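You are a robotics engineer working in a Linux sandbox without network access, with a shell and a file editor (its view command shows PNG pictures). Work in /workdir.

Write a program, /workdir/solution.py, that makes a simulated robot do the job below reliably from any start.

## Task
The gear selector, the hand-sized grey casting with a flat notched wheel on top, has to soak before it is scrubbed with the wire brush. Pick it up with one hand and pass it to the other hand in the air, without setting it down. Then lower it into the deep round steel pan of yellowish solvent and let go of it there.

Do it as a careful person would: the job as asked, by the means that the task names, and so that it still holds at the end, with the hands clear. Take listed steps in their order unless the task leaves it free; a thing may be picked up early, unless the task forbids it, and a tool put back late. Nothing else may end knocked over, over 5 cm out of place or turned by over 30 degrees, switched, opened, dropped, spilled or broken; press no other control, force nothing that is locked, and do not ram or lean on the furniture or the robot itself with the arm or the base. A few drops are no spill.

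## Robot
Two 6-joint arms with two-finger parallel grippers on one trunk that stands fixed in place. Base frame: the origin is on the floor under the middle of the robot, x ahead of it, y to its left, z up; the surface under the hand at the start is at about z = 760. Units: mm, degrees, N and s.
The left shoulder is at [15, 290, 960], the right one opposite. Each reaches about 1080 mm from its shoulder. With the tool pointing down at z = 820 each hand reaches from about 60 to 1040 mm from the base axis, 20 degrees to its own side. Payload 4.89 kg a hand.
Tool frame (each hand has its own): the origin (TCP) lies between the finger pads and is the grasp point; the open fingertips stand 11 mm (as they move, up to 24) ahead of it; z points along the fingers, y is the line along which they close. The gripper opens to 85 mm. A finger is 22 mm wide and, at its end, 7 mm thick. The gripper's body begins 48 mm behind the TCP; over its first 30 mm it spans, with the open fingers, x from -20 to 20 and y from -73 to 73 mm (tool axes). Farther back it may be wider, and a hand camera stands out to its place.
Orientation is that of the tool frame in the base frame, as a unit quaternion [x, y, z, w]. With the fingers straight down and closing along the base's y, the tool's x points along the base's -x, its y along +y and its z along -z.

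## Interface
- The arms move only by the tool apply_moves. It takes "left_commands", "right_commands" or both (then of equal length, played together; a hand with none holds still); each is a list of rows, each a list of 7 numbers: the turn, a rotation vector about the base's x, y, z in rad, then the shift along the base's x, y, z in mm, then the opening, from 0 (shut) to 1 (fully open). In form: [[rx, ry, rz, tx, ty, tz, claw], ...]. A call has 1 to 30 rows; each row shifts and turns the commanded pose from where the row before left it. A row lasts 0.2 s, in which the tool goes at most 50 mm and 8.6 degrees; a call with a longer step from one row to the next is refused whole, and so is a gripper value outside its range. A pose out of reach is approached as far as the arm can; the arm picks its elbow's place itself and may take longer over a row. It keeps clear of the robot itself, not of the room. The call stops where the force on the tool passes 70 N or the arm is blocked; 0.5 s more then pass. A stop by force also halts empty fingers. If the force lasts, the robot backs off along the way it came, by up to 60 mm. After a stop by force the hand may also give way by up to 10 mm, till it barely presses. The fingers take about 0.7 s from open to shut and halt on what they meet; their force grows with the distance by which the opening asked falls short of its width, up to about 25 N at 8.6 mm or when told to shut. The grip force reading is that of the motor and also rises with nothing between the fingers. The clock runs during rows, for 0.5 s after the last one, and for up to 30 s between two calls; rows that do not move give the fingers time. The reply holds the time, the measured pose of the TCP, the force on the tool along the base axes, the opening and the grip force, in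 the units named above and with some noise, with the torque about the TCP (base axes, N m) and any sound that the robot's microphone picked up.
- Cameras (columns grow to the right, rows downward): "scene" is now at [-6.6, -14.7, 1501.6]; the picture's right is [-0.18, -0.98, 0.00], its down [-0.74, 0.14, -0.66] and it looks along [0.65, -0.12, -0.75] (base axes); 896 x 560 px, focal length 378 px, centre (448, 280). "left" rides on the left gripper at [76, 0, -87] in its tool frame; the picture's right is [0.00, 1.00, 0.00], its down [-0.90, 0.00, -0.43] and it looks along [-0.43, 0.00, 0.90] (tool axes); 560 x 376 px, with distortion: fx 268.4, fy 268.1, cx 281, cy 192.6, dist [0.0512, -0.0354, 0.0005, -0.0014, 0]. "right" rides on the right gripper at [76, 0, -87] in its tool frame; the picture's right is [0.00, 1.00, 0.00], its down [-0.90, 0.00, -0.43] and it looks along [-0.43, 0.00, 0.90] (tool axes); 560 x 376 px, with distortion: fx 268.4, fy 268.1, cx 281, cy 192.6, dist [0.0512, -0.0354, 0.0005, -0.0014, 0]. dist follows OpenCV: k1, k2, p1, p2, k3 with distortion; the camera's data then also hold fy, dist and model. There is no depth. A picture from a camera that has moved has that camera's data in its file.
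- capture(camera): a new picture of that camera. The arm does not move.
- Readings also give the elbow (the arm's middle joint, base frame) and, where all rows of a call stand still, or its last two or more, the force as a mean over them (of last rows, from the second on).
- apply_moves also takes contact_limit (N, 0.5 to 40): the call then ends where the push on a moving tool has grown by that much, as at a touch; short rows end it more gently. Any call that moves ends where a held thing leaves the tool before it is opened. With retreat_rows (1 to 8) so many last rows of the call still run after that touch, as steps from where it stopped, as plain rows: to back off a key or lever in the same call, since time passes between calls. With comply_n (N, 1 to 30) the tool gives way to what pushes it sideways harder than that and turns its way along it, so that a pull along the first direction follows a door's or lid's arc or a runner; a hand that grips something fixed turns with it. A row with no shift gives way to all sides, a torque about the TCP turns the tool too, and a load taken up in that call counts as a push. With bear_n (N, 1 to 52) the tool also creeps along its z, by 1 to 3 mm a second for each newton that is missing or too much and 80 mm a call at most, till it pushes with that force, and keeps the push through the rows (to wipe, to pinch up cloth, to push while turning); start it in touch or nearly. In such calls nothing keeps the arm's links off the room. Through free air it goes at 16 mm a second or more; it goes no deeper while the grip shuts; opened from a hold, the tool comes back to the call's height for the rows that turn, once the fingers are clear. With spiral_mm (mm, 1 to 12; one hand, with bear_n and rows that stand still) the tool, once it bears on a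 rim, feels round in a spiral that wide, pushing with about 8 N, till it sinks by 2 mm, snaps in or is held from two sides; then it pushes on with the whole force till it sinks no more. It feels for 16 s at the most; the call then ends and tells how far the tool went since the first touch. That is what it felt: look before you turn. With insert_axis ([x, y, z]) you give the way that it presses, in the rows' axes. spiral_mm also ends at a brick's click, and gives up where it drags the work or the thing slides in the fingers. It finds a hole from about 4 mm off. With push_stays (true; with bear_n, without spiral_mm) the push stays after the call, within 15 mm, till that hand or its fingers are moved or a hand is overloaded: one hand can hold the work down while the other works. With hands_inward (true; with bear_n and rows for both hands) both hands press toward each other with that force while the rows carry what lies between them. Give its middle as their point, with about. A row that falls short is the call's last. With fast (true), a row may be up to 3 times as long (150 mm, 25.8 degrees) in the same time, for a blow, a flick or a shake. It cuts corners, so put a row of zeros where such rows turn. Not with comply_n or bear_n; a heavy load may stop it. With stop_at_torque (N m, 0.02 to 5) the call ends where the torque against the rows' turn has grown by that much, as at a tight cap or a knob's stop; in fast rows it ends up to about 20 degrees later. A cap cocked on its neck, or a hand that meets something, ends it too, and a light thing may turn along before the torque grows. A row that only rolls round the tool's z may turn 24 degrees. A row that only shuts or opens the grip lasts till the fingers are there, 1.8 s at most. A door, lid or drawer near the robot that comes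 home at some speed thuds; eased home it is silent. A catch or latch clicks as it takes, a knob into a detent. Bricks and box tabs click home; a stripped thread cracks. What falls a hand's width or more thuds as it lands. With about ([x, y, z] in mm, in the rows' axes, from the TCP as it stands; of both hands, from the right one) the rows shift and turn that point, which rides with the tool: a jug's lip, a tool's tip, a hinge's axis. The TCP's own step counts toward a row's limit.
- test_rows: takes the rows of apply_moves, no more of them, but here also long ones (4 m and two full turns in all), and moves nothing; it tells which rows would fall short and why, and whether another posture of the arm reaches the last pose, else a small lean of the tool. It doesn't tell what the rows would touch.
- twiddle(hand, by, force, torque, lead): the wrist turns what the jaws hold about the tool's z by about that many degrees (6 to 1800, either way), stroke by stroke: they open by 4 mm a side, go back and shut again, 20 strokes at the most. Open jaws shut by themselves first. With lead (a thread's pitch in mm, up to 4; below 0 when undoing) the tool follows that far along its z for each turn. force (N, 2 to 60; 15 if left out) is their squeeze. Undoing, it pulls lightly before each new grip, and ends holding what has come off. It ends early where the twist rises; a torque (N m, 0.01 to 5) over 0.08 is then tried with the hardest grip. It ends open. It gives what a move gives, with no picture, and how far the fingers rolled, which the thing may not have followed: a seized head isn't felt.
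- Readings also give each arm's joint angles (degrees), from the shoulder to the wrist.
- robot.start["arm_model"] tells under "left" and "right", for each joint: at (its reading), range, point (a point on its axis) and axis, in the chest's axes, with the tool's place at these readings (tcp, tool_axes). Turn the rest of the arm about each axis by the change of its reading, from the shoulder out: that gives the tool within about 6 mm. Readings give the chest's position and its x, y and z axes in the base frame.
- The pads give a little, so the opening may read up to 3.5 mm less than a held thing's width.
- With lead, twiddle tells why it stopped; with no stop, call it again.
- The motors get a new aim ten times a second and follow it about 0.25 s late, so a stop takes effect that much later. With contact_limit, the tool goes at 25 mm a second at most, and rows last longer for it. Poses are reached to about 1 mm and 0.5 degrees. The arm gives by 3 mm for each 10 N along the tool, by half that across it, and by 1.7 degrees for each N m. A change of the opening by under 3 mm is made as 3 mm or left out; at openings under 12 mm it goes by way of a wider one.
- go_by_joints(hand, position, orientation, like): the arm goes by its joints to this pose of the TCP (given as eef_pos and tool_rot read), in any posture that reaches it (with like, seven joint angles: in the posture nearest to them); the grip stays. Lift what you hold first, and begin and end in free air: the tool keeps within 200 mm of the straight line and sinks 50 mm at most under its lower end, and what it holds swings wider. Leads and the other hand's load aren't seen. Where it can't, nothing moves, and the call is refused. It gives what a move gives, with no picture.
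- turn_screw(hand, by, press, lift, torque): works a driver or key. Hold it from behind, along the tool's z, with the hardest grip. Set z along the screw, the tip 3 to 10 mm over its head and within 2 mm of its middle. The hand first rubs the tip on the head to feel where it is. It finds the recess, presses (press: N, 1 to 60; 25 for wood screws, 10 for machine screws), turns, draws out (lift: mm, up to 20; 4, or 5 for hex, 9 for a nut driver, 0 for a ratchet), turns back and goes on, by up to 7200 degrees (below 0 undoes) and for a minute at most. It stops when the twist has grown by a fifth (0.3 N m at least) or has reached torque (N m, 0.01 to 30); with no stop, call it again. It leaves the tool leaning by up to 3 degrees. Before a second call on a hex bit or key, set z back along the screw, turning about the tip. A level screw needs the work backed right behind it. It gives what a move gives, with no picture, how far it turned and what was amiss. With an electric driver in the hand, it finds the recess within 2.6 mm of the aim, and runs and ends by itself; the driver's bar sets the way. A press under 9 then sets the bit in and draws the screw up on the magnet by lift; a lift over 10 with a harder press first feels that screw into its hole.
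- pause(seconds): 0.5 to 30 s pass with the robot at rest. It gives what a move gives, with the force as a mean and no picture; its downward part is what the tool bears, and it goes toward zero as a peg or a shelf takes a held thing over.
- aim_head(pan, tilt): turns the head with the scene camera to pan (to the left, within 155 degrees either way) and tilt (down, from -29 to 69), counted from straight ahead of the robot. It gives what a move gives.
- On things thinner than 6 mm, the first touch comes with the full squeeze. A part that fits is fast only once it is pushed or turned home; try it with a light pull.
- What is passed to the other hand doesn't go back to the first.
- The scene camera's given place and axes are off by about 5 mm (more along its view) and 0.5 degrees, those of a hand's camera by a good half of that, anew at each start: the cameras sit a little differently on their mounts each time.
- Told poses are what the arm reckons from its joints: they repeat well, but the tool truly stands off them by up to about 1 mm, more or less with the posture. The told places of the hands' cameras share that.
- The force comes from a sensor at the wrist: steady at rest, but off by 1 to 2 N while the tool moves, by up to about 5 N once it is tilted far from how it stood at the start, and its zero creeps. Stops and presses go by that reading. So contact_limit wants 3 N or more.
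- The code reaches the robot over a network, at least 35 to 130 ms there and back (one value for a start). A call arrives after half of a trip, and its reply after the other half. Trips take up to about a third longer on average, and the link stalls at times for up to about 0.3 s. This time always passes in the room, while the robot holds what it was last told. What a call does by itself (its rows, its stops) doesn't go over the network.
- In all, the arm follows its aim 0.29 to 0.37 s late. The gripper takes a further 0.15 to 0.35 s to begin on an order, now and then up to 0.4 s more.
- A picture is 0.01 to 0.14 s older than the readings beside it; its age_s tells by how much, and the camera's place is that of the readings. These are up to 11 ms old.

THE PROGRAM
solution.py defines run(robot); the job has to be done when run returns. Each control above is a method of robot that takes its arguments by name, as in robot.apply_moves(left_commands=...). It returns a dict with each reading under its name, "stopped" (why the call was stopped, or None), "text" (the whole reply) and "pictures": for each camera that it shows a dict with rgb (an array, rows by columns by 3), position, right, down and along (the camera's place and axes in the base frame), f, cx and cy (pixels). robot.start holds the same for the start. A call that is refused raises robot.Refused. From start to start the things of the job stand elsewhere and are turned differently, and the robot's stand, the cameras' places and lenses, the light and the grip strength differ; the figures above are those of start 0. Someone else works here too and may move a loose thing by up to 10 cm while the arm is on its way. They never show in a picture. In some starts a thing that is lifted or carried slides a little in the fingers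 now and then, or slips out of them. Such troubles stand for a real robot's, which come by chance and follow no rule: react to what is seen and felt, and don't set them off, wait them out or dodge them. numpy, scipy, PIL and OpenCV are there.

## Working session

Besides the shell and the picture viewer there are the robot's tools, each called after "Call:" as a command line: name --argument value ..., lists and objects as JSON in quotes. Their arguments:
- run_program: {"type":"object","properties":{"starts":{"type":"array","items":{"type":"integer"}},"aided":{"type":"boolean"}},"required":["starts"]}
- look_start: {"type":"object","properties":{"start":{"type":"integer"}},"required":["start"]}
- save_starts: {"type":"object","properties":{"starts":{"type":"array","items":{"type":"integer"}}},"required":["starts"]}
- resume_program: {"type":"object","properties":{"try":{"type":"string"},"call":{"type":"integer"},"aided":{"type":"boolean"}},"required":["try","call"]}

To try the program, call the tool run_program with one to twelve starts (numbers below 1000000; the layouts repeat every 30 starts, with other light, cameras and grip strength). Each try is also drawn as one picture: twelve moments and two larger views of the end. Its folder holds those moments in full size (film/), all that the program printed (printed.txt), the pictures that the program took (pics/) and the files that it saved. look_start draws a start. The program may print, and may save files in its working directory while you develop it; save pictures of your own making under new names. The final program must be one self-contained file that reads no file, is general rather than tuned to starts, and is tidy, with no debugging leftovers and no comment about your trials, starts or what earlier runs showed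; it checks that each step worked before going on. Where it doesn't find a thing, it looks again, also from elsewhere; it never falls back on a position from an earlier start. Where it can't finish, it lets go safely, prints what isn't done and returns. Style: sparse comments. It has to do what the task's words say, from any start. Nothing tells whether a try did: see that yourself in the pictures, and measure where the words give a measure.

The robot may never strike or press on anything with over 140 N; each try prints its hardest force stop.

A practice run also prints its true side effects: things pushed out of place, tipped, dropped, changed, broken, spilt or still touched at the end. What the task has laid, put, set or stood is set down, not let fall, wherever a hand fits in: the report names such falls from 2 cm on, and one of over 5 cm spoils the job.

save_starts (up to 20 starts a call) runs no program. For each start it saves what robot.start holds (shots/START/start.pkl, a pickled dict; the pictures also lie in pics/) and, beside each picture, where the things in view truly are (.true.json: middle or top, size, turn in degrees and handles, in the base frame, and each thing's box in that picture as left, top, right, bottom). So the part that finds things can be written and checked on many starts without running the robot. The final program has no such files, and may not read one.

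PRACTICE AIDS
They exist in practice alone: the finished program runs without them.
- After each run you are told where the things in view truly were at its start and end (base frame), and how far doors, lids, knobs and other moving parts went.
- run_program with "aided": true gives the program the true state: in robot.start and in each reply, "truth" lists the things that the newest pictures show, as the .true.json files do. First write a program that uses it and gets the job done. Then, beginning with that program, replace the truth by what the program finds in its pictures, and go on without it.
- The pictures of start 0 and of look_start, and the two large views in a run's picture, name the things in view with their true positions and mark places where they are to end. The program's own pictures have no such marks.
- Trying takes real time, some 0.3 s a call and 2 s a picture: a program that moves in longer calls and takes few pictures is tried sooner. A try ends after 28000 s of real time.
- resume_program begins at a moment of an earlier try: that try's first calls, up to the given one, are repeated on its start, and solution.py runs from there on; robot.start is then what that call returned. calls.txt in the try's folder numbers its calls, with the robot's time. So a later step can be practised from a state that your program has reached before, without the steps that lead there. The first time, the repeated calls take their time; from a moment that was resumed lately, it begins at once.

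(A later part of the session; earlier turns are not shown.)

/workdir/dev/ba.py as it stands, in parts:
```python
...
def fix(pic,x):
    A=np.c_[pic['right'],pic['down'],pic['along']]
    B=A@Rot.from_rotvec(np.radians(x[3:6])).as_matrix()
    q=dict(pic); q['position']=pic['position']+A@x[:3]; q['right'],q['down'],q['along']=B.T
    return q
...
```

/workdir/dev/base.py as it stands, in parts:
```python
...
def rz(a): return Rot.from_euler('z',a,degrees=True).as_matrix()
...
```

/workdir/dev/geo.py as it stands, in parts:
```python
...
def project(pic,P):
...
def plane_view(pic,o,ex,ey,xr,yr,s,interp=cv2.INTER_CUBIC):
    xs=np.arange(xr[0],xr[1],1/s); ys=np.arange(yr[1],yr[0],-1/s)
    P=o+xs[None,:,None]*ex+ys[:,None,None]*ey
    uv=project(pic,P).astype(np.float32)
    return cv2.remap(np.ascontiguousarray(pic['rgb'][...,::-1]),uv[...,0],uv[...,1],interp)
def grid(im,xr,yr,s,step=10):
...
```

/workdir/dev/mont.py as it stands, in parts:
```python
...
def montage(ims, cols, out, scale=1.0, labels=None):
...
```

View /workdir/view/a.png

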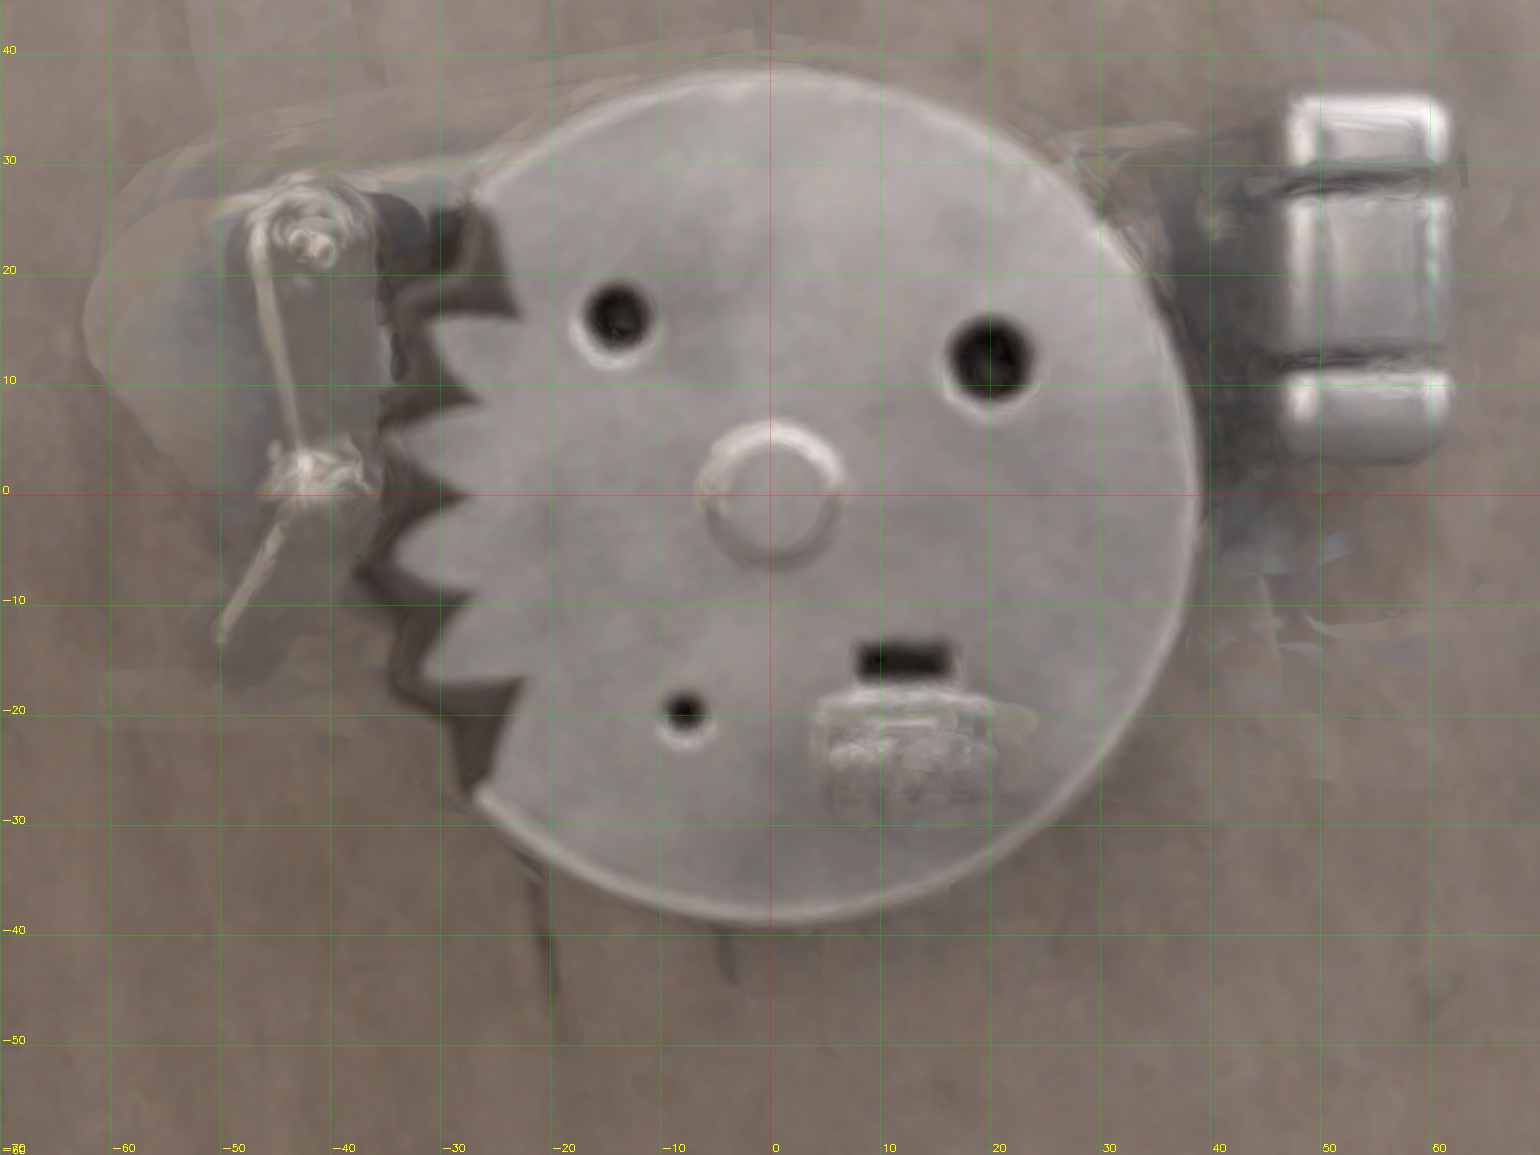

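```bash
cd /workdir; cat > /tmp/t.py <<'E'
import sys
sys.path.insert(0,'dev')
from ba import *; from mont import *
L=pickle.load(open('runs/003_start9/log.pkl','rb'))
x=np.load('/tmp/cal9.npy')
P=[fix(l['pic'],x) for l in L]
o=np.array([740,98,760.]);R=rz(79)
xr=(-70,70);yr=(-60,45);s=5.5
out=[];lab=[]
for z in (0.5,41.5,61,28):
  ims=[plane_view(P[i],o+[0,0,z],R[:,0],R[:,1],xr,yr,s).astype(np.float32) for i in range(1,16)]
  g=[cv2.cvtColor(i,cv2.COLOR_BGR2GRAY) for i in ims]
  e=[]
  for a in g:
    a=cv2.GaussianBlur(np.log(a.clip(0)+10),(0,0),2.5); e.append(np.hypot(cv2.Sobel(a,5,1,0),cv2.Sobel(a,5,0,1)).clip(0,0.25))
  m=np.mean(e,0); m=cv2.cvtColor((255*(m/m.max())**1.3).astype(np.uint8),cv2.COLOR_GRAY2BGR)
  out.append(grid(m,xr,yr,s));lab.append(z)
montage(out,2,'view/a.png',1,lab)
E
python /tmp/t.py
```

```text
(no output)
```

View /workdir/view/a.png

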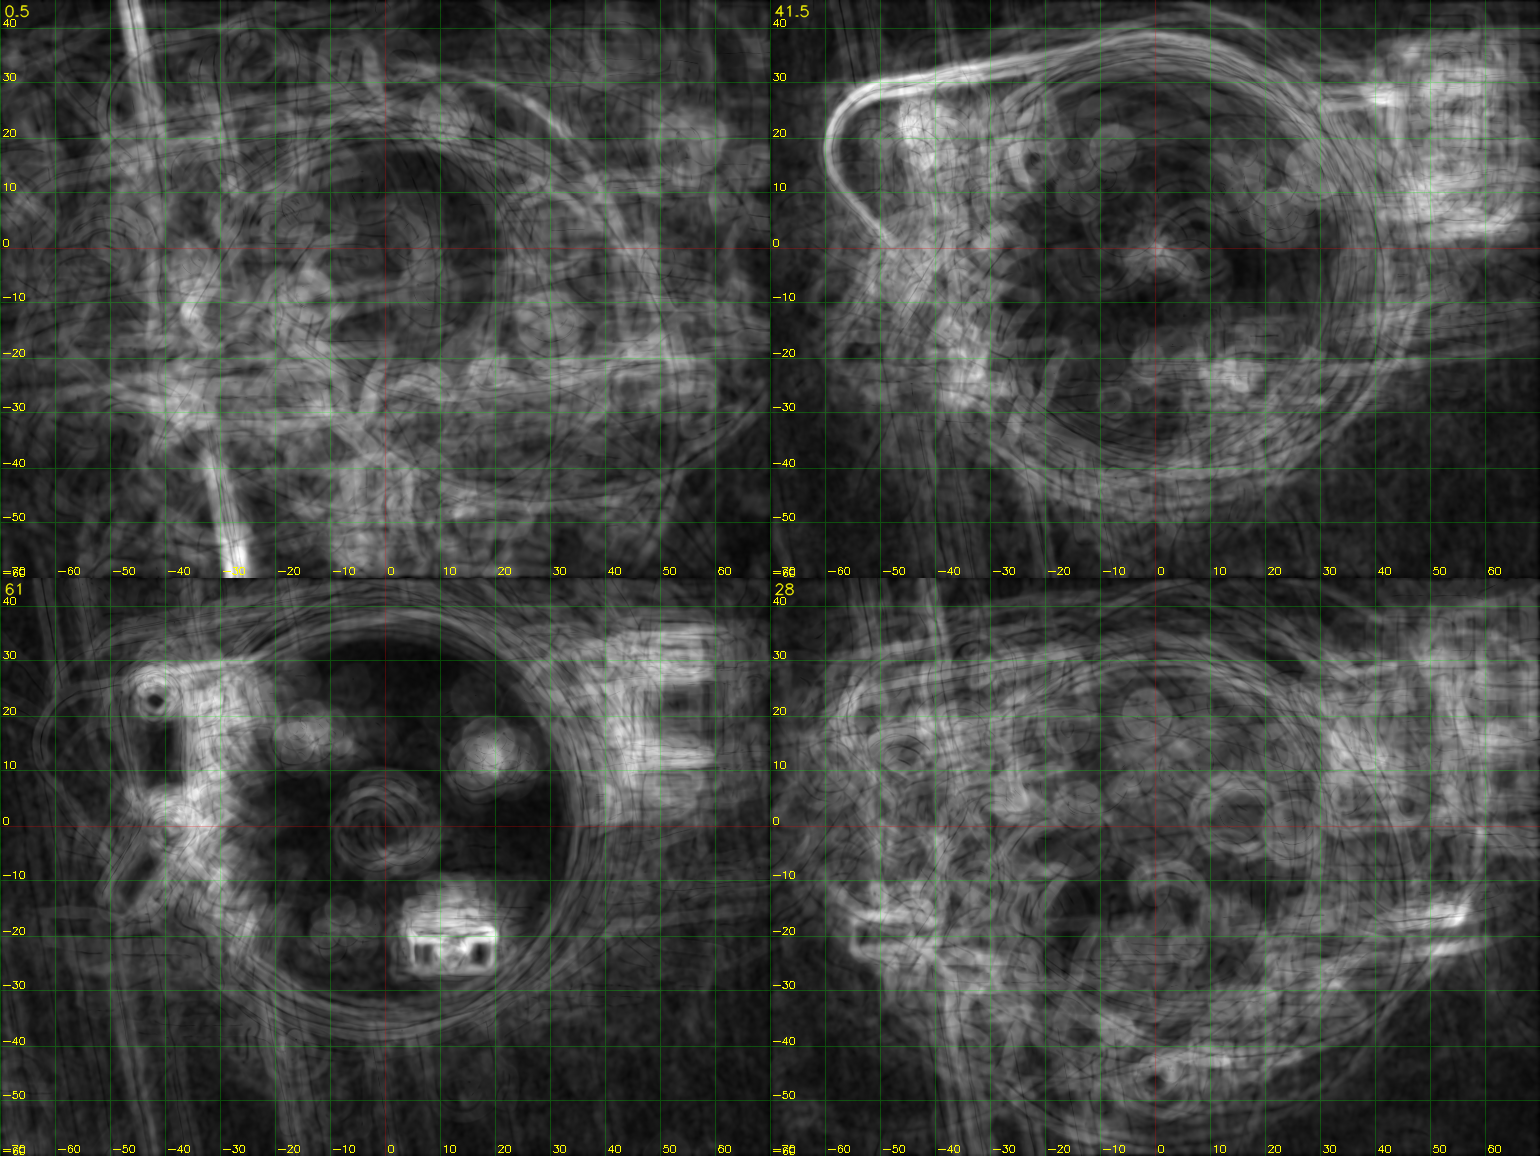

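```bash
cd /workdir; cat > /tmp/t.py <<'E'
import sys
sys.path.insert(0,'dev')
from ba import *; from mont import *
L=pickle.load(open('runs/003_start9/log.pkl','rb'))
x=np.load('/tmp/cal9.npy')
P=[fix(l['pic'],x) for l in L]
st=L[1]['state']; print(st['left_width'],{k:v for k,v in L[1]['pic'].items() if k!='rgb'},st['left_eef_pos'],st['left_tool_rot'])
m=np.mean([p['rgb'][...,::-1].astype(np.float32) for p in P],0)
S=4
im=cv2.resize(m,None,fx=S,fy=S,interpolation=cv2.INTER_CUBIC); im=(255*(im.clip(0)/im.max())**0.55).astype(np.uint8)
cam=dict(P[1]); cam.update(position=np.array([76.,0,-87]),right=np.array([0,1.,0]),down=np.array([-0.9024,0,-0.431]),along=np.array([-0.431,0,0.9024]))
p=np.array(st['left_eef_pos']);R=Rot.from_quat(st['left_tool_rot']).as_matrix()
for l in L[:17:3]:
    s=l['state'];p=np.array(s['left_eef_pos']);R=Rot.from_quat(s['left_tool_rot']).as_matrix()
    print((l['pic']['position']-p)@R,l['pic']['along']@R,l['pic']['right']@R,s['left_width'])
cam=fix(cam,x)
im0=im.copy()
def line(a,b,c=(0,255,0)):
    u=project(cam,np.linspace(a,b,12))*S+1.5
    for q in u: cv2.circle(im,tuple(map(int,q.round())),1,c,-1)
for s in (-1,1):
    h=42.6*s;k=(42.6+7.5)*s
    for xx in (-11,11):
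        line((xx,h,11),(xx,h,-26.5));line((xx,k,11),(xx,k,-26.5),(0,0,255));line((xx,h,11),(xx,k,11))
    line((-11,h,11),(11,h,11));line((-11,h,-26.5),(11,h,-26.5))
cv2.imwrite('view/a.png',np.vstack([im0[850:,200:2100],im[850:,200:2100]]))
E
python /tmp/t.py
```

```text
85.2 {'position': array([ 737.4,   99.6, 1017.2]), 'right': array([-0.0038,  1.    ,  0.0033]), 'down': array([ 1.0e+00,  3.8e-03, -6.0e-04]), 'along': array([-6.0e-04,  3.3e-03, -1.0e+00]), 'f': 268.4, 'cx': 281.0, 'cy': 192.6, 'fy': 268.1, 'dist': array([ 0.0512, -0.0354,  0.0005, -0.0014,  0.    ]), 'model': 'radial', 'age_s': 0.038} [769.5, 99.2, 906.7] [-0.001, 0.976, 0.001, -0.22]
[ 76.54627644   0.88688742 -85.73891178] [-4.30461531e-01  8.52723646e-04  9.02551097e-01] [-0.00156037  1.00000873 -0.00161216] 85.2
[ 76.81752928   0.70560923 -85.98673915] [-0.42910799  0.00120197  0.90332514] [-0.00120121  0.99999218 -0.00193658] 85.2
[ 76.72534663   0.58740391 -85.59051432] [-4.31679165e-01  6.24661026e-05  9.01989592e-01] [-1.04039183e-03  1.00002373e+00 -5.91030172e-04] 85.2
[ 76.93452649   0.89712915 -85.72843049] [-0.43087071 -0.00134915  0.90243837] [-2.02378742e-03  9.99999958e-01  4.88169310e-04] 85.2
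[ 76.72978311   0.47508989 -85.42233123] [-0.43047442 -0.00140621  0.90263122] [-4.03368864e-04  1.00000458e+00  1.25648250e-03] 85.2
[ 76.53594422   0.55871345 -85.7745713 ] [-0.43011386  0.00142491  0.90285401] [-2.41192982e-04  1.00000281e+00 -1.75150877e-03] 85.2
```

View /workdir/view/a.png

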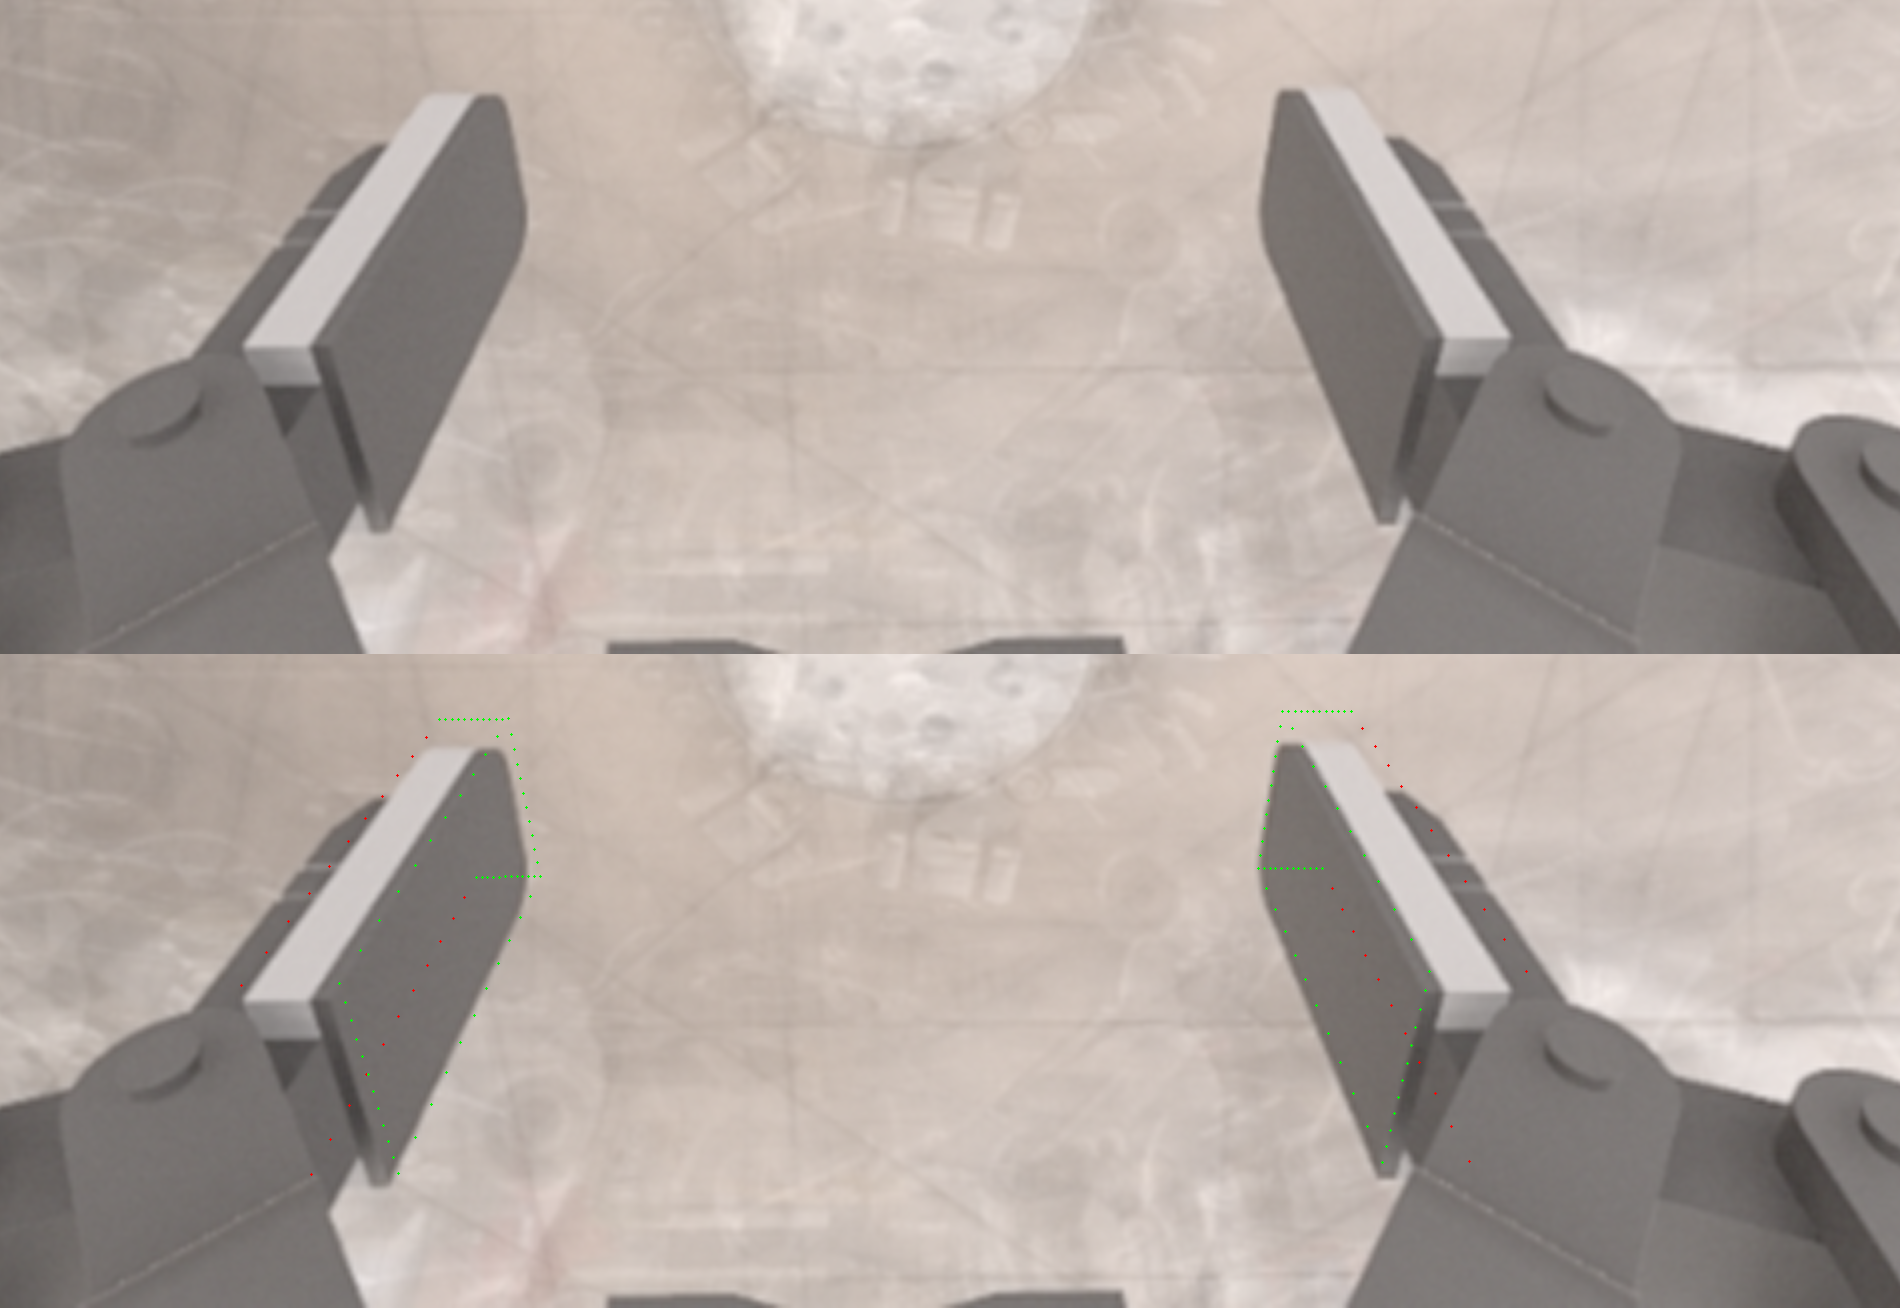

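```bash
cd /workdir; cat > /tmp/t.py <<'E'
import sys
sys.path.insert(0,'dev')
from ba import *; from mont import *
L=pickle.load(open('runs/003_start9/log.pkl','rb'))
x=np.load('/tmp/cal9.npy')
P=[fix(l['pic'],x) for l in L]
m=np.mean([p['rgb'].astype(np.float32) for p in P],0)
acc={k:[] for k in ('position','right','down','along')}
for l,pc in zip(L,P):
    s=l['state'];p=np.array(s['left_eef_pos']);R=Rot.from_quat(s['left_tool_rot']).as_matrix()
    for k in acc: acc[k].append((pc[k]-(p if k=='position' else 0))@R)
cam=dict(P[0]);cam.update({k:np.mean(v,0) for k,v in acc.items()});cam['rgb']=(255*(m/m.max())**0.55).astype(np.uint8)
print({k:cam[k].round(4) for k in acc})
out=[]
E=np.eye(3)
for s in (-1,1):
    xr=(30,62);yr=(-35,18)
    out.append(grid(plane_view(cam,np.array([11.,0,0]),s*E[1],E[2],xr,yr,13),xr,yr,13,5))
for s in (-1,1):
    xr=(-16,16)
    out.append(grid(plane_view(cam,np.array([0,s*42.6,0]),E[0],E[2],xr,yr,13),xr,yr,13,5))
montage(out,4,'view/a.png')
E
python /tmp/t.py
```

```text
{'position': array([ 76.5175,   4.0549, -88.7538]), 'right': array([-0.0093,  1.    , -0.004 ]), 'down': array([-0.9038, -0.0101, -0.4278]), 'along': array([-4.278e-01, -4.000e-04,  9.039e-01])}
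```

View /workdir/view/a.png

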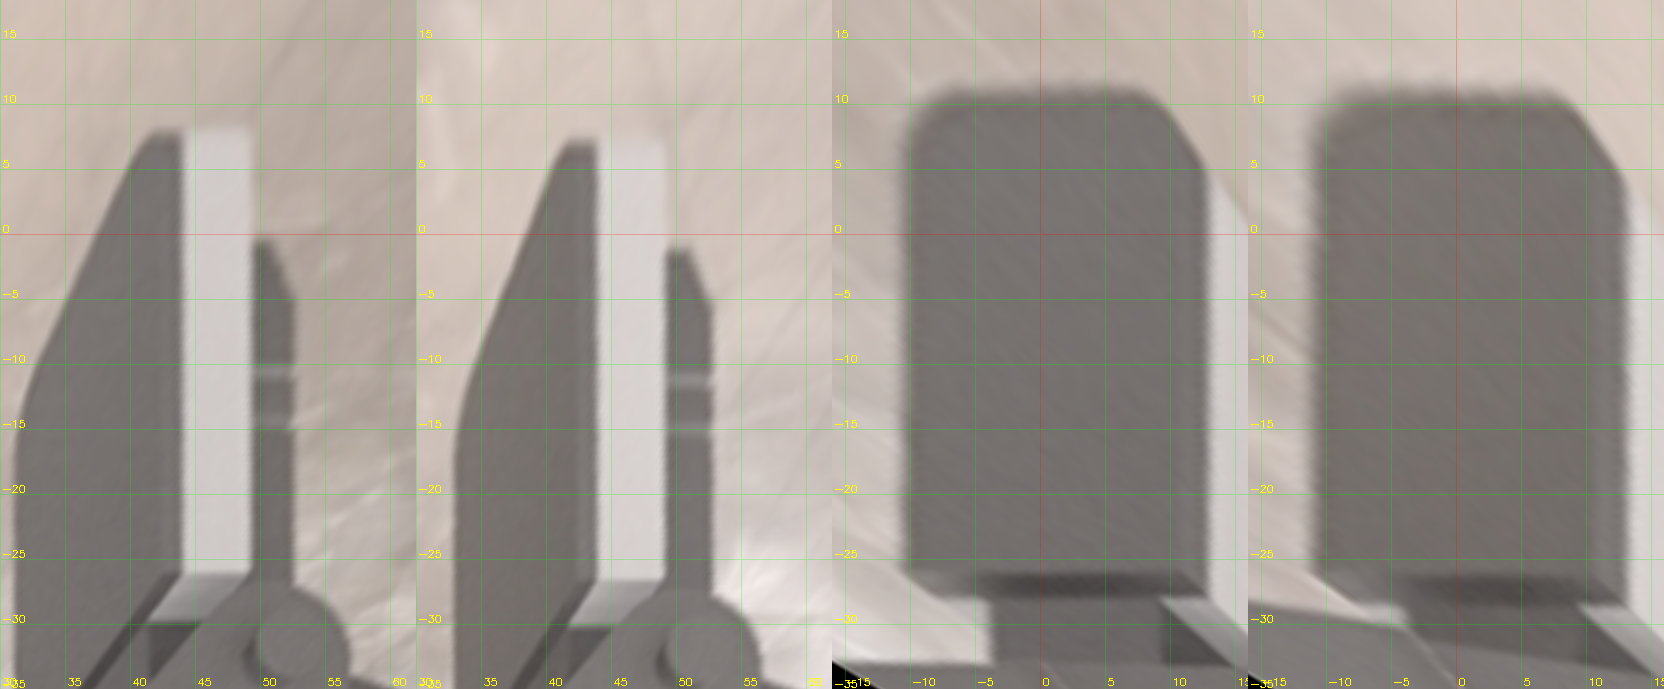

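```bash
cd /workdir; cat > dev/p1_geometry.py <<'E'
"""Pick up the gear selector, pass it to the other hand in the air and lower it into the pan."""
import cv2
import numpy as np
from scipy.optimize import least_squares
from scipy.spatial.transform import Rotation

BENCH = 760.0
X, Y, Z = np.eye(3)
DOWN = np.diag([-1.0, 1.0, -1.0])


# ---------------------------------------------------------------- poses (4 x 4, mm and degrees)

def turn(axis, angle):
    return Rotation.from_rotvec(np.radians(angle) * np.asarray(axis, float)).as_matrix()


def frame(rot=None, pos=(0, 0, 0)):
    pose = np.eye(4)
    pose[:3, :3] = np.eye(3) if rot is None else rot
    pose[:3, 3] = pos
    return pose


def shift(step):
    return frame(None, step)


def twist(six):
    return frame(turn(six[3:], 1.0), six[:3])


def carry(pose, points):
    return np.asarray(points, float) @ pose[:3, :3].T + pose[:3, 3]


def gap(a, b):
    """Distance and angle between two poses."""
    angle = Rotation.from_matrix(a[:3, :3] @ b[:3, :3].T).magnitude()
    return np.linalg.norm(a[:3, 3] - b[:3, 3]), np.degrees(angle)


def heading(angle):
    angle = np.radians(angle)
    return np.stack([np.cos(angle), np.sin(angle), 0 * angle], -1)


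def bearing(vector):
    return np.degrees(np.arctan2(vector[1], vector[0]))


def unit(vectors):
    return vectors / np.maximum(np.linalg.norm(vectors, axis=-1, keepdims=True), 1e-9)


inv = np.linalg.inv
E
cat > dev/p2_vision.py <<'E'


# ---------------------------------------------------------------- pictures

class View:
    """A picture with its camera; mount corrects the camera's told place."""

    def __init__(self, picture, mount=None):
        self.rgb = np.ascontiguousarray(picture['rgb'])
        axes = np.column_stack([picture[k] for k in ('right', 'down', 'along')])
        self.pose = frame(Rotation.from_matrix(axes).as_matrix(), picture['position'])
        if mount is not None:
            self.pose = self.pose @ mount
        self.focal = np.array([picture['f'], picture.get('fy', picture['f'])], float)
        self.centre = np.array([picture['cx'], picture['cy']], float)
        self.dist = np.array(picture.get('dist', np.zeros(5)), float)
        grey = cv2.GaussianBlur(self.rgb.astype(np.float32).mean(2), (0, 0), 0.7)
        self.light = np.log(grey + 12)

    def project(self, points):
        p = (np.asarray(points, float) - self.pose[:3, 3]) @ self.pose[:3, :3]
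        x, y = p[..., 0] / np.maximum(p[..., 2], 1), p[..., 1] / np.maximum(p[..., 2], 1)
        k1, k2, p1, p2, k3 = self.dist
        r2 = np.minimum(x * x + y * y, 2.2)
        scale = 1 + r2 * (k1 + r2 * (k2 + r2 * k3))
        bent = np.stack([x * scale + 2 * p1 * x * y + p2 * (r2 + 2 * x * x),
                         y * scale + 2 * p2 * x * y + p1 * (r2 + 2 * y * y)], -1)
        return np.where(p[..., 2:] > 1, bent * self.focal + self.centre, -1e4)

    def shows(self, pixels, margin=2):
        size = np.array(self.light.shape[::-1])
        return np.all((pixels >= margin) & (pixels <= size - 1 - margin), -1)

    def sample(self, pixels, image=None):
        image = self.light if image is None else image
        return cv2.remap(image, pixels.astype(np.float32), None, cv2.INTER_LINEAR,
                         borderMode=cv2.BORDER_REPLICATE)


# An outline has rows of a point, the direction across the edge toward its bright side, and whether
# that side is known.

def straight(a, b, bright, count):
    return np.array([[*p, *bright, 1] for p in np.linspace(a, b, count)], float)


def round_edge(centre, radius, count, span=180, known=1):
    out = heading(np.linspace(-span, span, count, endpoint=span < 180))
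    return np.column_stack([np.asarray(centre) + radius * out, out, np.full(count, known)])


def polyline(corners, z, count):
    """Edges along the corners, bright on their left."""
    rows = []
    for a, b in zip(corners, corners[1:]):
        a, b = np.array([*a[:2], z]), np.array([*b[:2], z])
        rows.append(straight(a + 0.25 * (b - a), b + 0.25 * (a - b), unit(np.cross(Z, b - a)), count))
    return np.vstack(rows)


def fit_outline(view, outline, pose, spread, reaches):
    """Pull a pose onto the picture's edges. Gives it with the share of the outline that is met."""
    points, across, known = outline[:, :3], outline[:, 3:6], outline[:, 6:] > 0
    along = np.cross(across, Z if np.ptp(points[:, 2]) < 3 else outline_normal(outline))
    six = np.zeros(6)
    for reach in reaches:
        now = pose @ twist(six)
        pixels = view.project(carry(now, points))
        tangent = unit(view.project(carry(now, points + along)) - pixels)
        normal = view.project(carry(now, points + across)) - pixels
        normal = unit(normal - tangent * np.sum(normal * tangent, 1, keepdims=True))
        steps = np.arange(-reach - 0.75, reach + 0.76, 0.25)
        profile = view.sample(pixels[:, None] + steps[:, None] * normal[:, None])
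        slope = profile[:, 6:] - profile[:, :-6]
        slope = np.where(known, slope, abs(slope)) * view.shows(pixels)[:, None]
        best = np.argmax(slope * (1 - 0.5 * (steps[3:-3] / reach) ** 2), 1)
        weight = np.clip(slope[np.arange(len(best)), best] / 0.12, 0, 1)
        target = np.sum(pixels * normal, 1) + steps[3:-3][best]

        def misses(six):
            return np.sum(view.project(carry(pose @ twist(six), points)) * normal, 1) - target

        def cost(six):
            miss = misses(six)
            return np.r_[weight * miss / (1 + (miss / (0.3 * reach)) ** 2) ** 0.25, six / spread]

        six = least_squares(cost, six, max_nfev=8).x
    return pose @ twist(six), float(np.mean(weight * (abs(misses(six)) < 0.9)))
E
echo
```

```text
(no output)
```

```bash
cd /workdir; python - <<'E'
s=open('dev/p2_vision.py').read()
i=s.index("# An outline has rows")
s=s[:i]+'''# A row of an outline: a point, the edge's direction, the way to its bright side, 1 if that is known.

def straight(a, b, bright, count):
    along = unit(np.subtract(b, a))
    return np.array([[*p, *along, *bright, 1] for p in np.linspace(a, b, count)], float)


def round_edge(centre, radius, count, span=180, known=1):
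    out = heading(np.linspace(-span, span, count, endpoint=span < 180))
    return np.column_stack([np.add(centre, radius * out), np.cross(Z, out), out, np.full(count, known)])


def polyline(corners, z, count):
    """Level edges through the corners, bright on their left."""
    corners = [np.array([x, y, z]) for x, y in corners]
    return np.vstack([straight(0.75 * a + 0.25 * b, 0.25 * a + 0.75 * b, unit(np.cross(Z, b - a)), count)
                      for a, b in zip(corners, corners[1:])])


def fit_outline(view, outline, pose, spread, reaches):
    """Pull a pose onto the picture's edges. Gives it with the share of the outline that is met."""
    points, along, across, known = np.split(outline, [3, 6, 9], 1)
    six = np.zeros(6)
    for reach in reaches:
        now = pose @ twist(six)
        pixels = view.project(carry(now, points))
        tangent = unit(view.project(carry(now, points + along)) - pixels)
        normal = view.project(carry(now, points + across)) - pixels
        normal = unit(normal - tangent * np.sum(normal * tangent, 1, keepdims=True))
        steps = np.arange(-reach - 0.75, reach + 0.76, 0.25)
        profile = view.sample(pixels[:, None] + steps[:, None] * normal[:, None])
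        slope = profile[:, 6:] - profile[:, :-6]
        slope = np.where(known, slope, abs(slope)) * view.shows(pixels)[:, None]
        best = np.argmax(slope * (1 - 0.5 * (steps[3:-3] / reach) ** 2), 1)
        weight = np.clip(slope[np.arange(len(best)), best] / 0.12, 0, 1)
        target = np.sum(pixels * normal, 1) + steps[3:-3][best]

        def misses(six):
            return np.sum(view.project(carry(pose @ twist(six), points)) * normal, 1) - target

        def cost(six):
            miss = misses(six)
            return np.r_[weight * miss / (1 + (miss / (0.3 * reach)) ** 2) ** 0.25, six / spread]

        six = least_squares(cost, six, max_nfev=8).x
    return pose @ twist(six), float(np.mean(weight * (abs(misses(six)) < 0.9)))


# ---------------------------------------------------------------- the hand cameras' true places

PADS = np.vstack([edge for s in (-1, 1) for edge in (
    straight((11, 44 * s, -25), (11, 44 * s, 6), s * Y, 12),
    straight((11, 49.25 * s, -25), (11, 49.25 * s, -3), -s * Y, 8),
    straight((11, 45 * s, -26.4), (11, 48.2 * s, -26.4), Z, 5),
    straight((-11.1, 42.6 * s, -24), (-11.1, 42.6 * s, 6), -X, 10),
    straight((-6, 42.6 * s, 11), (6, 42.6 * s, 11), Z, 6))])


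def find_mount(view, tool):
    """The correction of a hand camera's place that lays the open pads on their picture."""
    to_camera = inv(view.pose) @ tool
    outline = PADS.copy()
    outline[:, :3] = carry(to_camera, PADS[:, :3])
    for k in (3, 6):
        outline[:, k:k + 3] = PADS[:, k:k + 3] @ to_camera[:3, :3].T
    spread = np.array([5, 5, 5, 0.8, 0.8, 0.8])
    fits = [fit_outline(view, outline, view.pose @ shift((dx, dy, 0)), spread, (9, 5, 3, 2))
            for dx in (-4, 0, 4) for dy in (-3, 3)]
    pose, share = max(fits, key=lambda fit: fit[1])
    return inv(pose) @ view.pose, share


# ---------------------------------------------------------------- the selector
# Its frame: origin under the wheel's axis, x toward the cable block, z up through the wheel.

WHEEL_TOP = 54.8
WHEEL_RADIUS = 38.6
HOLES = [((20, 12.3), 4.0), ((-13.8, 16.2), 3.1), ((-7.7, -19.7), 1.8)]
SLOT = [(8, -17), (8, -13.4), (16.5, -13.4), (16.5, -17)]
TEETH = [(-25.7, 26.5)] + [tuple((27.3, 34.8)[k % 2] * heading(144 + 9 * k)[:2]) for k in range(9)] \\
    + [(-26, -26.5)]
WHEEL = np.vstack([round_edge((0, 0, 0), WHEEL_RADIUS, 44, 130, known=0),
                   round_edge((0, 0, 1), 6.2, 8, known=0),
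                   *[round_edge((*at, 0), radius, int(3 * radius) + 1) for at, radius in HOLES],
                   polyline(SLOT, 0, 2), polyline(TEETH, 0, 4)])


def fit_wheel(view, pose, spread, reaches=(5, 3, 2, 2)):
    top, share = fit_outline(view, WHEEL, pose @ shift(WHEEL_TOP * Z), np.array(spread, float), reaches)
    return top @ shift(-WHEEL_TOP * Z), share


def wheel_pattern():
    """The wheel from above at 1 px a mm: its shades, and where they hold."""
    def fine(points):
        return np.round((np.array(points) + 40) * 8 + 3.5).astype(np.int32)

    shade, valid = np.zeros((2, 648, 648), np.float32)
    cv2.circle(valid, fine((0, 0)).tolist(), 8 * 36, 1, -1)
    cv2.fillPoly(valid, [fine([(2, -18), (23, -18), (23, -32), (2, -32)])], 0)
    cv2.fillPoly(shade, [fine(TEETH + [(-40, -40), (-40, 40)])], -0.7)
    cv2.fillPoly(shade, [fine(SLOT)], -1)
    for at, radius in HOLES:
        cv2.circle(shade, fine(at).tolist(), int(8 * radius), -1, -1)
    return [cv2.resize(a, (81, 81), interpolation=cv2.INTER_AREA) for a in (shade, valid)]


def wheel_guesses(view, plane, half, yaws, count):
    """Where the wheel's pattern is met best, within half mm of a selector pose and in its plane."""
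    span = np.arange(-half - 40, half + 41.0)
    grid = np.stack([*np.meshgrid(span, span), np.full((len(span),) * 2, WHEEL_TOP)], -1)
    pixels = view.project(carry(plane, grid))
    flat = view.sample(pixels)
    flat = (cv2.GaussianBlur(flat, (0, 0), 0.8) - cv2.GaussianBlur(flat, (0, 0), 5)) * view.shows(pixels)
    flat = np.tanh(flat / 0.25).astype(np.float32)
    shade, valid = wheel_pattern()
    shade = cv2.GaussianBlur(shade, (0, 0), 1.2) - cv2.GaussianBlur(shade, (0, 0), 5)
    shade = (shade - np.average(shade, weights=valid)) * valid
    disc = cv2.circle(np.zeros((81, 81), np.float32), (40, 40), 35, 1, -1)
    energy = cv2.matchTemplate(flat * flat, disc, cv2.TM_CCORR) + 0.01 * disc.sum()
    best, best_yaw = np.full(energy.shape, -np.inf), np.zeros(energy.shape)
    for yaw in yaws:
        turned = cv2.warpAffine(shade, cv2.getRotationMatrix2D((40, 40), -float(yaw), 1), (81, 81))
        match = cv2.matchTemplate(flat, turned, cv2.TM_CCORR)
        best_yaw[match > best] = yaw
        best = np.maximum(best, match)
    best /= np.sqrt(energy) * np.linalg.norm(shade)
    guesses = []
    for _ in range(count):
        row, col = np.unravel_index(np.argmax(best), best.shape)
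        guesses.append((plane @ frame(turn(Z, best_yaw[row, col]), (col - half, row - half, 0)),
                        float(best[row, col])))
        best[max(row - 6, 0):row + 7, max(col - 6, 0):col + 7] = -1
    return guesses
'''
open('dev/p2_vision.py','w').write(s)
E
cat dev/p1_geometry.py dev/p2_vision.py > dev/vis.py
cat > /tmp/t.py <<'E'
import sys,pickle,time
sys.path.insert(0,'dev')
from vis import *
def tool(s,h): return frame(Rotation.from_quat(s[h+'_tool_rot']).as_matrix(),s[h+'_eef_pos'])
def six(m): return np.r_[m[:3,3],np.degrees(Rotation.from_matrix(m[:3,:3]).as_rotvec())].round(2)
L=pickle.load(open('runs/003_start9/log.pkl','rb'))
print('BA',np.load('/tmp/cal9.npy').round(2))
for l in L:
    t=time.time();m,sh=find_mount(View(l['pic']),tool(l['state'],'left'));print(l['tag'],six(m),round(sh,2),round(time.time()-t,2))
for i in range(30):
    s=pickle.load(open(f'shots/{i}/start.pkl','rb'))
    print(i,*[(lambda r:f'{six(r[0])} {r[1]:.2f}')(find_mount(View(s['pictures'][h]),tool(s,h))) for h in ('left','right')],s['left_width'],s['right_width'])
E
python /tmp/t.py
```

```text
BA [ 3.38  1.46 -2.63  0.14 -0.    0.52]
top330 [ 2.78  1.22 -2.73  0.14  0.02  0.17] 0.96 0.12
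top230 [ 2.88  0.98 -2.52  0.02  0.05  0.41] 1.0 0.11
a0 [ 2.96  1.45 -2.78  0.2   0.05  0.2 ] 0.97 0.11
a45 [ 3.05  1.44 -2.36  0.09 -0.03  0.21] 0.99 0.1
a90 [ 3.41  1.29 -2.74  0.13 -0.1   0.33] 0.92 0.11
a135 [ 2.79  1.73 -2.59  0.25  0.18  0.18] 1.0 0.11
a90 [ 3.41  1.39 -2.67  0.17 -0.09  0.3 ] 0.93 0.11
a0 [ 2.79  1.71 -2.96  0.12  0.06  0.2 ] 0.97 0.11
a-45 [ 2.71  1.5  -2.63  0.17  0.21  0.18] 1.0 0.11
a-90 [ 2.2   1.72 -2.64  0.26  0.4   0.11] 0.95 0.1
a-135 [ 2.81  1.7  -3.    0.17  0.29  0.33] 0.99 0.11
x [ 2.39  1.47 -2.39  0.04  0.28  0.12] 0.9 0.11
l-90 [ 2.16  1.18 -2.63  0.06  0.45 -0.19] 0.82 0.12
l-45 [ 2.81  1.65 -2.6   0.09  0.32  0.24] 0.98 0.1
l0 [ 2.94  1.26 -2.65  0.15  0.34  0.05] 0.94 0.11
l30 [ 3.19  1.23 -2.68  0.12 -0.04  0.24] 0.93 0.11
end [ 3.28  0.79 -2.29  0.04 -0.01  0.16] 0.96 0.11
0 [ 0.73  2.16  1.05 -0.06  0.01  0.06] 0.94 [-1.28 -2.13  3.6   0.01  0.12 -0.03] 0.90 85.2 85.2
1 [-0.17 -0.36 -7.94  0.28  0.07  0.07] 0.91 [ 1.36  2.56 -5.88  0.09 -0.05 -0.15] 1.00 85.2 85.2
2 [-1.4  -0.9  -0.04 -0.08  0.02  0.16] 0.97 [ 3.37 -0.75 -1.08  0.27  0.03 -0.15] 0.99 85.2 85.2
3 [-0.73  0.62 -0.48  0.23 -0.07 -0.05] 0.96 [-0.96 -2.12 -4.72  0.11 -0.07 -0.22] 0.98 85.3 85.3
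4 [-2.42  2.07 -1.85 -0.05 -0.03 -0.08] 0.99 [ 2.38  0.75  2.59 -0.    0.1   0.14] 0.99 85.1 85.1
5 [-1.89 -0.61 -3.72  0.24 -0.02  0.17] 0.98 [-1.12 -2.31  5.44 -0.32  0.13 -0.03] 0.98 85.3 85.3
6 [ 0.17  0.08 -2.87  0.24 -0.03 -0.23] 0.96 [ 3.29 -1.81  4.33 -0.1   0.12 -0.15] 0.99 85.3 85.3
7 [-1.48  3.33 -4.18 -0.03 -0.29  0.11] 0.98 [-2.09 -0.82 -0.42 -0.2  -0.28 -0.04] 0.98 85.2 85.2
8 [-1.74  3.75  3.9  -0.01  0.04  0.19] 0.93 [ 1.7  -4.15 -4.58 -0.13  0.01  0.14] 0.97 85.3 85.3
9 [ 3.13  1.38 -2.61  0.06 -0.09  0.28] 0.98 [-0.37 -0.32  2.46 -0.06  0.1  -0.29] 0.99 85.2 85.2
10 [-1.79  2.71 -1.8  -0.06  0.27 -0.19] 0.95 [ 0.77  1.15 -3.05 -0.25  0.25  0.09] 0.96 85.2 85.2
11 [ 0.38  2.46 -0.94  0.06 -0.03  0.12] 1.00 [ 1.37 -3.3   1.13 -0.08 -0.02  0.16] 0.97 85.1 85.1
12 [ 1.27 -3.55  2.72 -0.02 -0.2   0.41] 0.93 [-0.13 -1.41  4.76  0.   -0.07 -0.24] 0.92 85.1 85.1
13 [ 0.89 -1.81  3.74 -0.28 -0.22 -0.06] 0.99 [ 1.31 -1.9   5.28  0.23 -0.17  0.2 ] 1.00 85.3 85.3
14 [-0.36  4.4  -1.8  -0.11 -0.16 -0.05] 0.97 [-1.28 -4.34 -1.64 -0.1   0.08 -0.43] 0.99 85.2 85.2
15 [ 1.05  0.65  0.68  0.37 -0.11  0.06] 0.95 [-1.16 -1.01  6.93  0.11  0.11 -0.1 ] 0.95 85.2 85.2
16 [-1.01  1.64  1.19  0.01 -0.17 -0.13] 0.95 [-0.72 -2.04  5.67 -0.02 -0.2  -0.11] 0.97 85.1 85.1
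17 [-0.68  0.92  3.38  0.26 -0.06  0.02] 0.95 [-0.29 -0.89  3.15 -0.09 -0.01 -0.49] 0.97 85.2 85.2
18 [-2.48  0.07 -2.06 -0.01  0.04  0.09] 0.98 [ 1.33  0.27 -1.22 -0.03  0.1   0.14] 0.98 85.2 85.2
19 [-2.54  2.82 -4.69 -0.18 -0.32 -0.09] 0.89 [ 2.22  2.98  3.08 -0.34 -0.18  0.05] 1.00 85.2 85.2
20 [ 0.74  1.59  0.43 -0.01  0.07 -0.04] 0.89 [-1.03 -1.37  1.45  0.09  0.03  0.26] 0.96 85.1 85.1
21 [ 0.33  2.62 -3.68  0.   -0.21 -0.21] 0.99 [-0.6  -3.87 -3.71 -0.21  0.07 -0.24] 0.99 85.3 85.3
22 [ 4.78  0.41  1.85  0.63 -0.11  0.23] 1.00 [ 1.04 -1.44  1.18 -0.16 -0.26  0.15] 0.98 85.1 85.1
23 [-0.32 -0.69 -0.33  0.01 -0.11  0.14] 0.97 [ 0.3  -1.79  6.13 -0.2   0.03 -0.1 ] 1.00 85.1 85.1
24 [-3.04  1.62 -6.34 -0.05 -0.18 -0.32] 0.98 [ 2.8  -3.68  5.44  0.11  0.08 -0.04] 0.99 85.2 85.2
25 [-0.77  2.95  2.33  0.37  0.08  0.11] 1.00 [-0.87 -2.19  0.49  0.24 -0.02  0.04] 1.00 85.1 85.1
26 [-1.53  3.82  0.22  0.17 -0.2  -0.1 ] 0.99 [-1.54  2.07  0.98  0.08 -0.04 -0.12] 0.99 85.2 85.2
27 [ 1.93  2.73 -1.09  0.03  0.03  0.25] 0.98 [ 2.84 -1.91  0.53  0.1  -0.02 -0.08] 1.00 85.0 85.0
28 [-1.01  0.04 -3.96  0.15  0.01 -0.25] 1.00 [ 0.3  -0.08  6.41  0.26 -0.01  0.32] 1.00 85.1 85.1
29 [ 0.77  2.87 -6.94  0.12 -0.26 -0.1 ] 1.00 [ 3.17 -2.23 -1.81  0.01  0.15 -0.05] 0.99 85.0 85.0
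```

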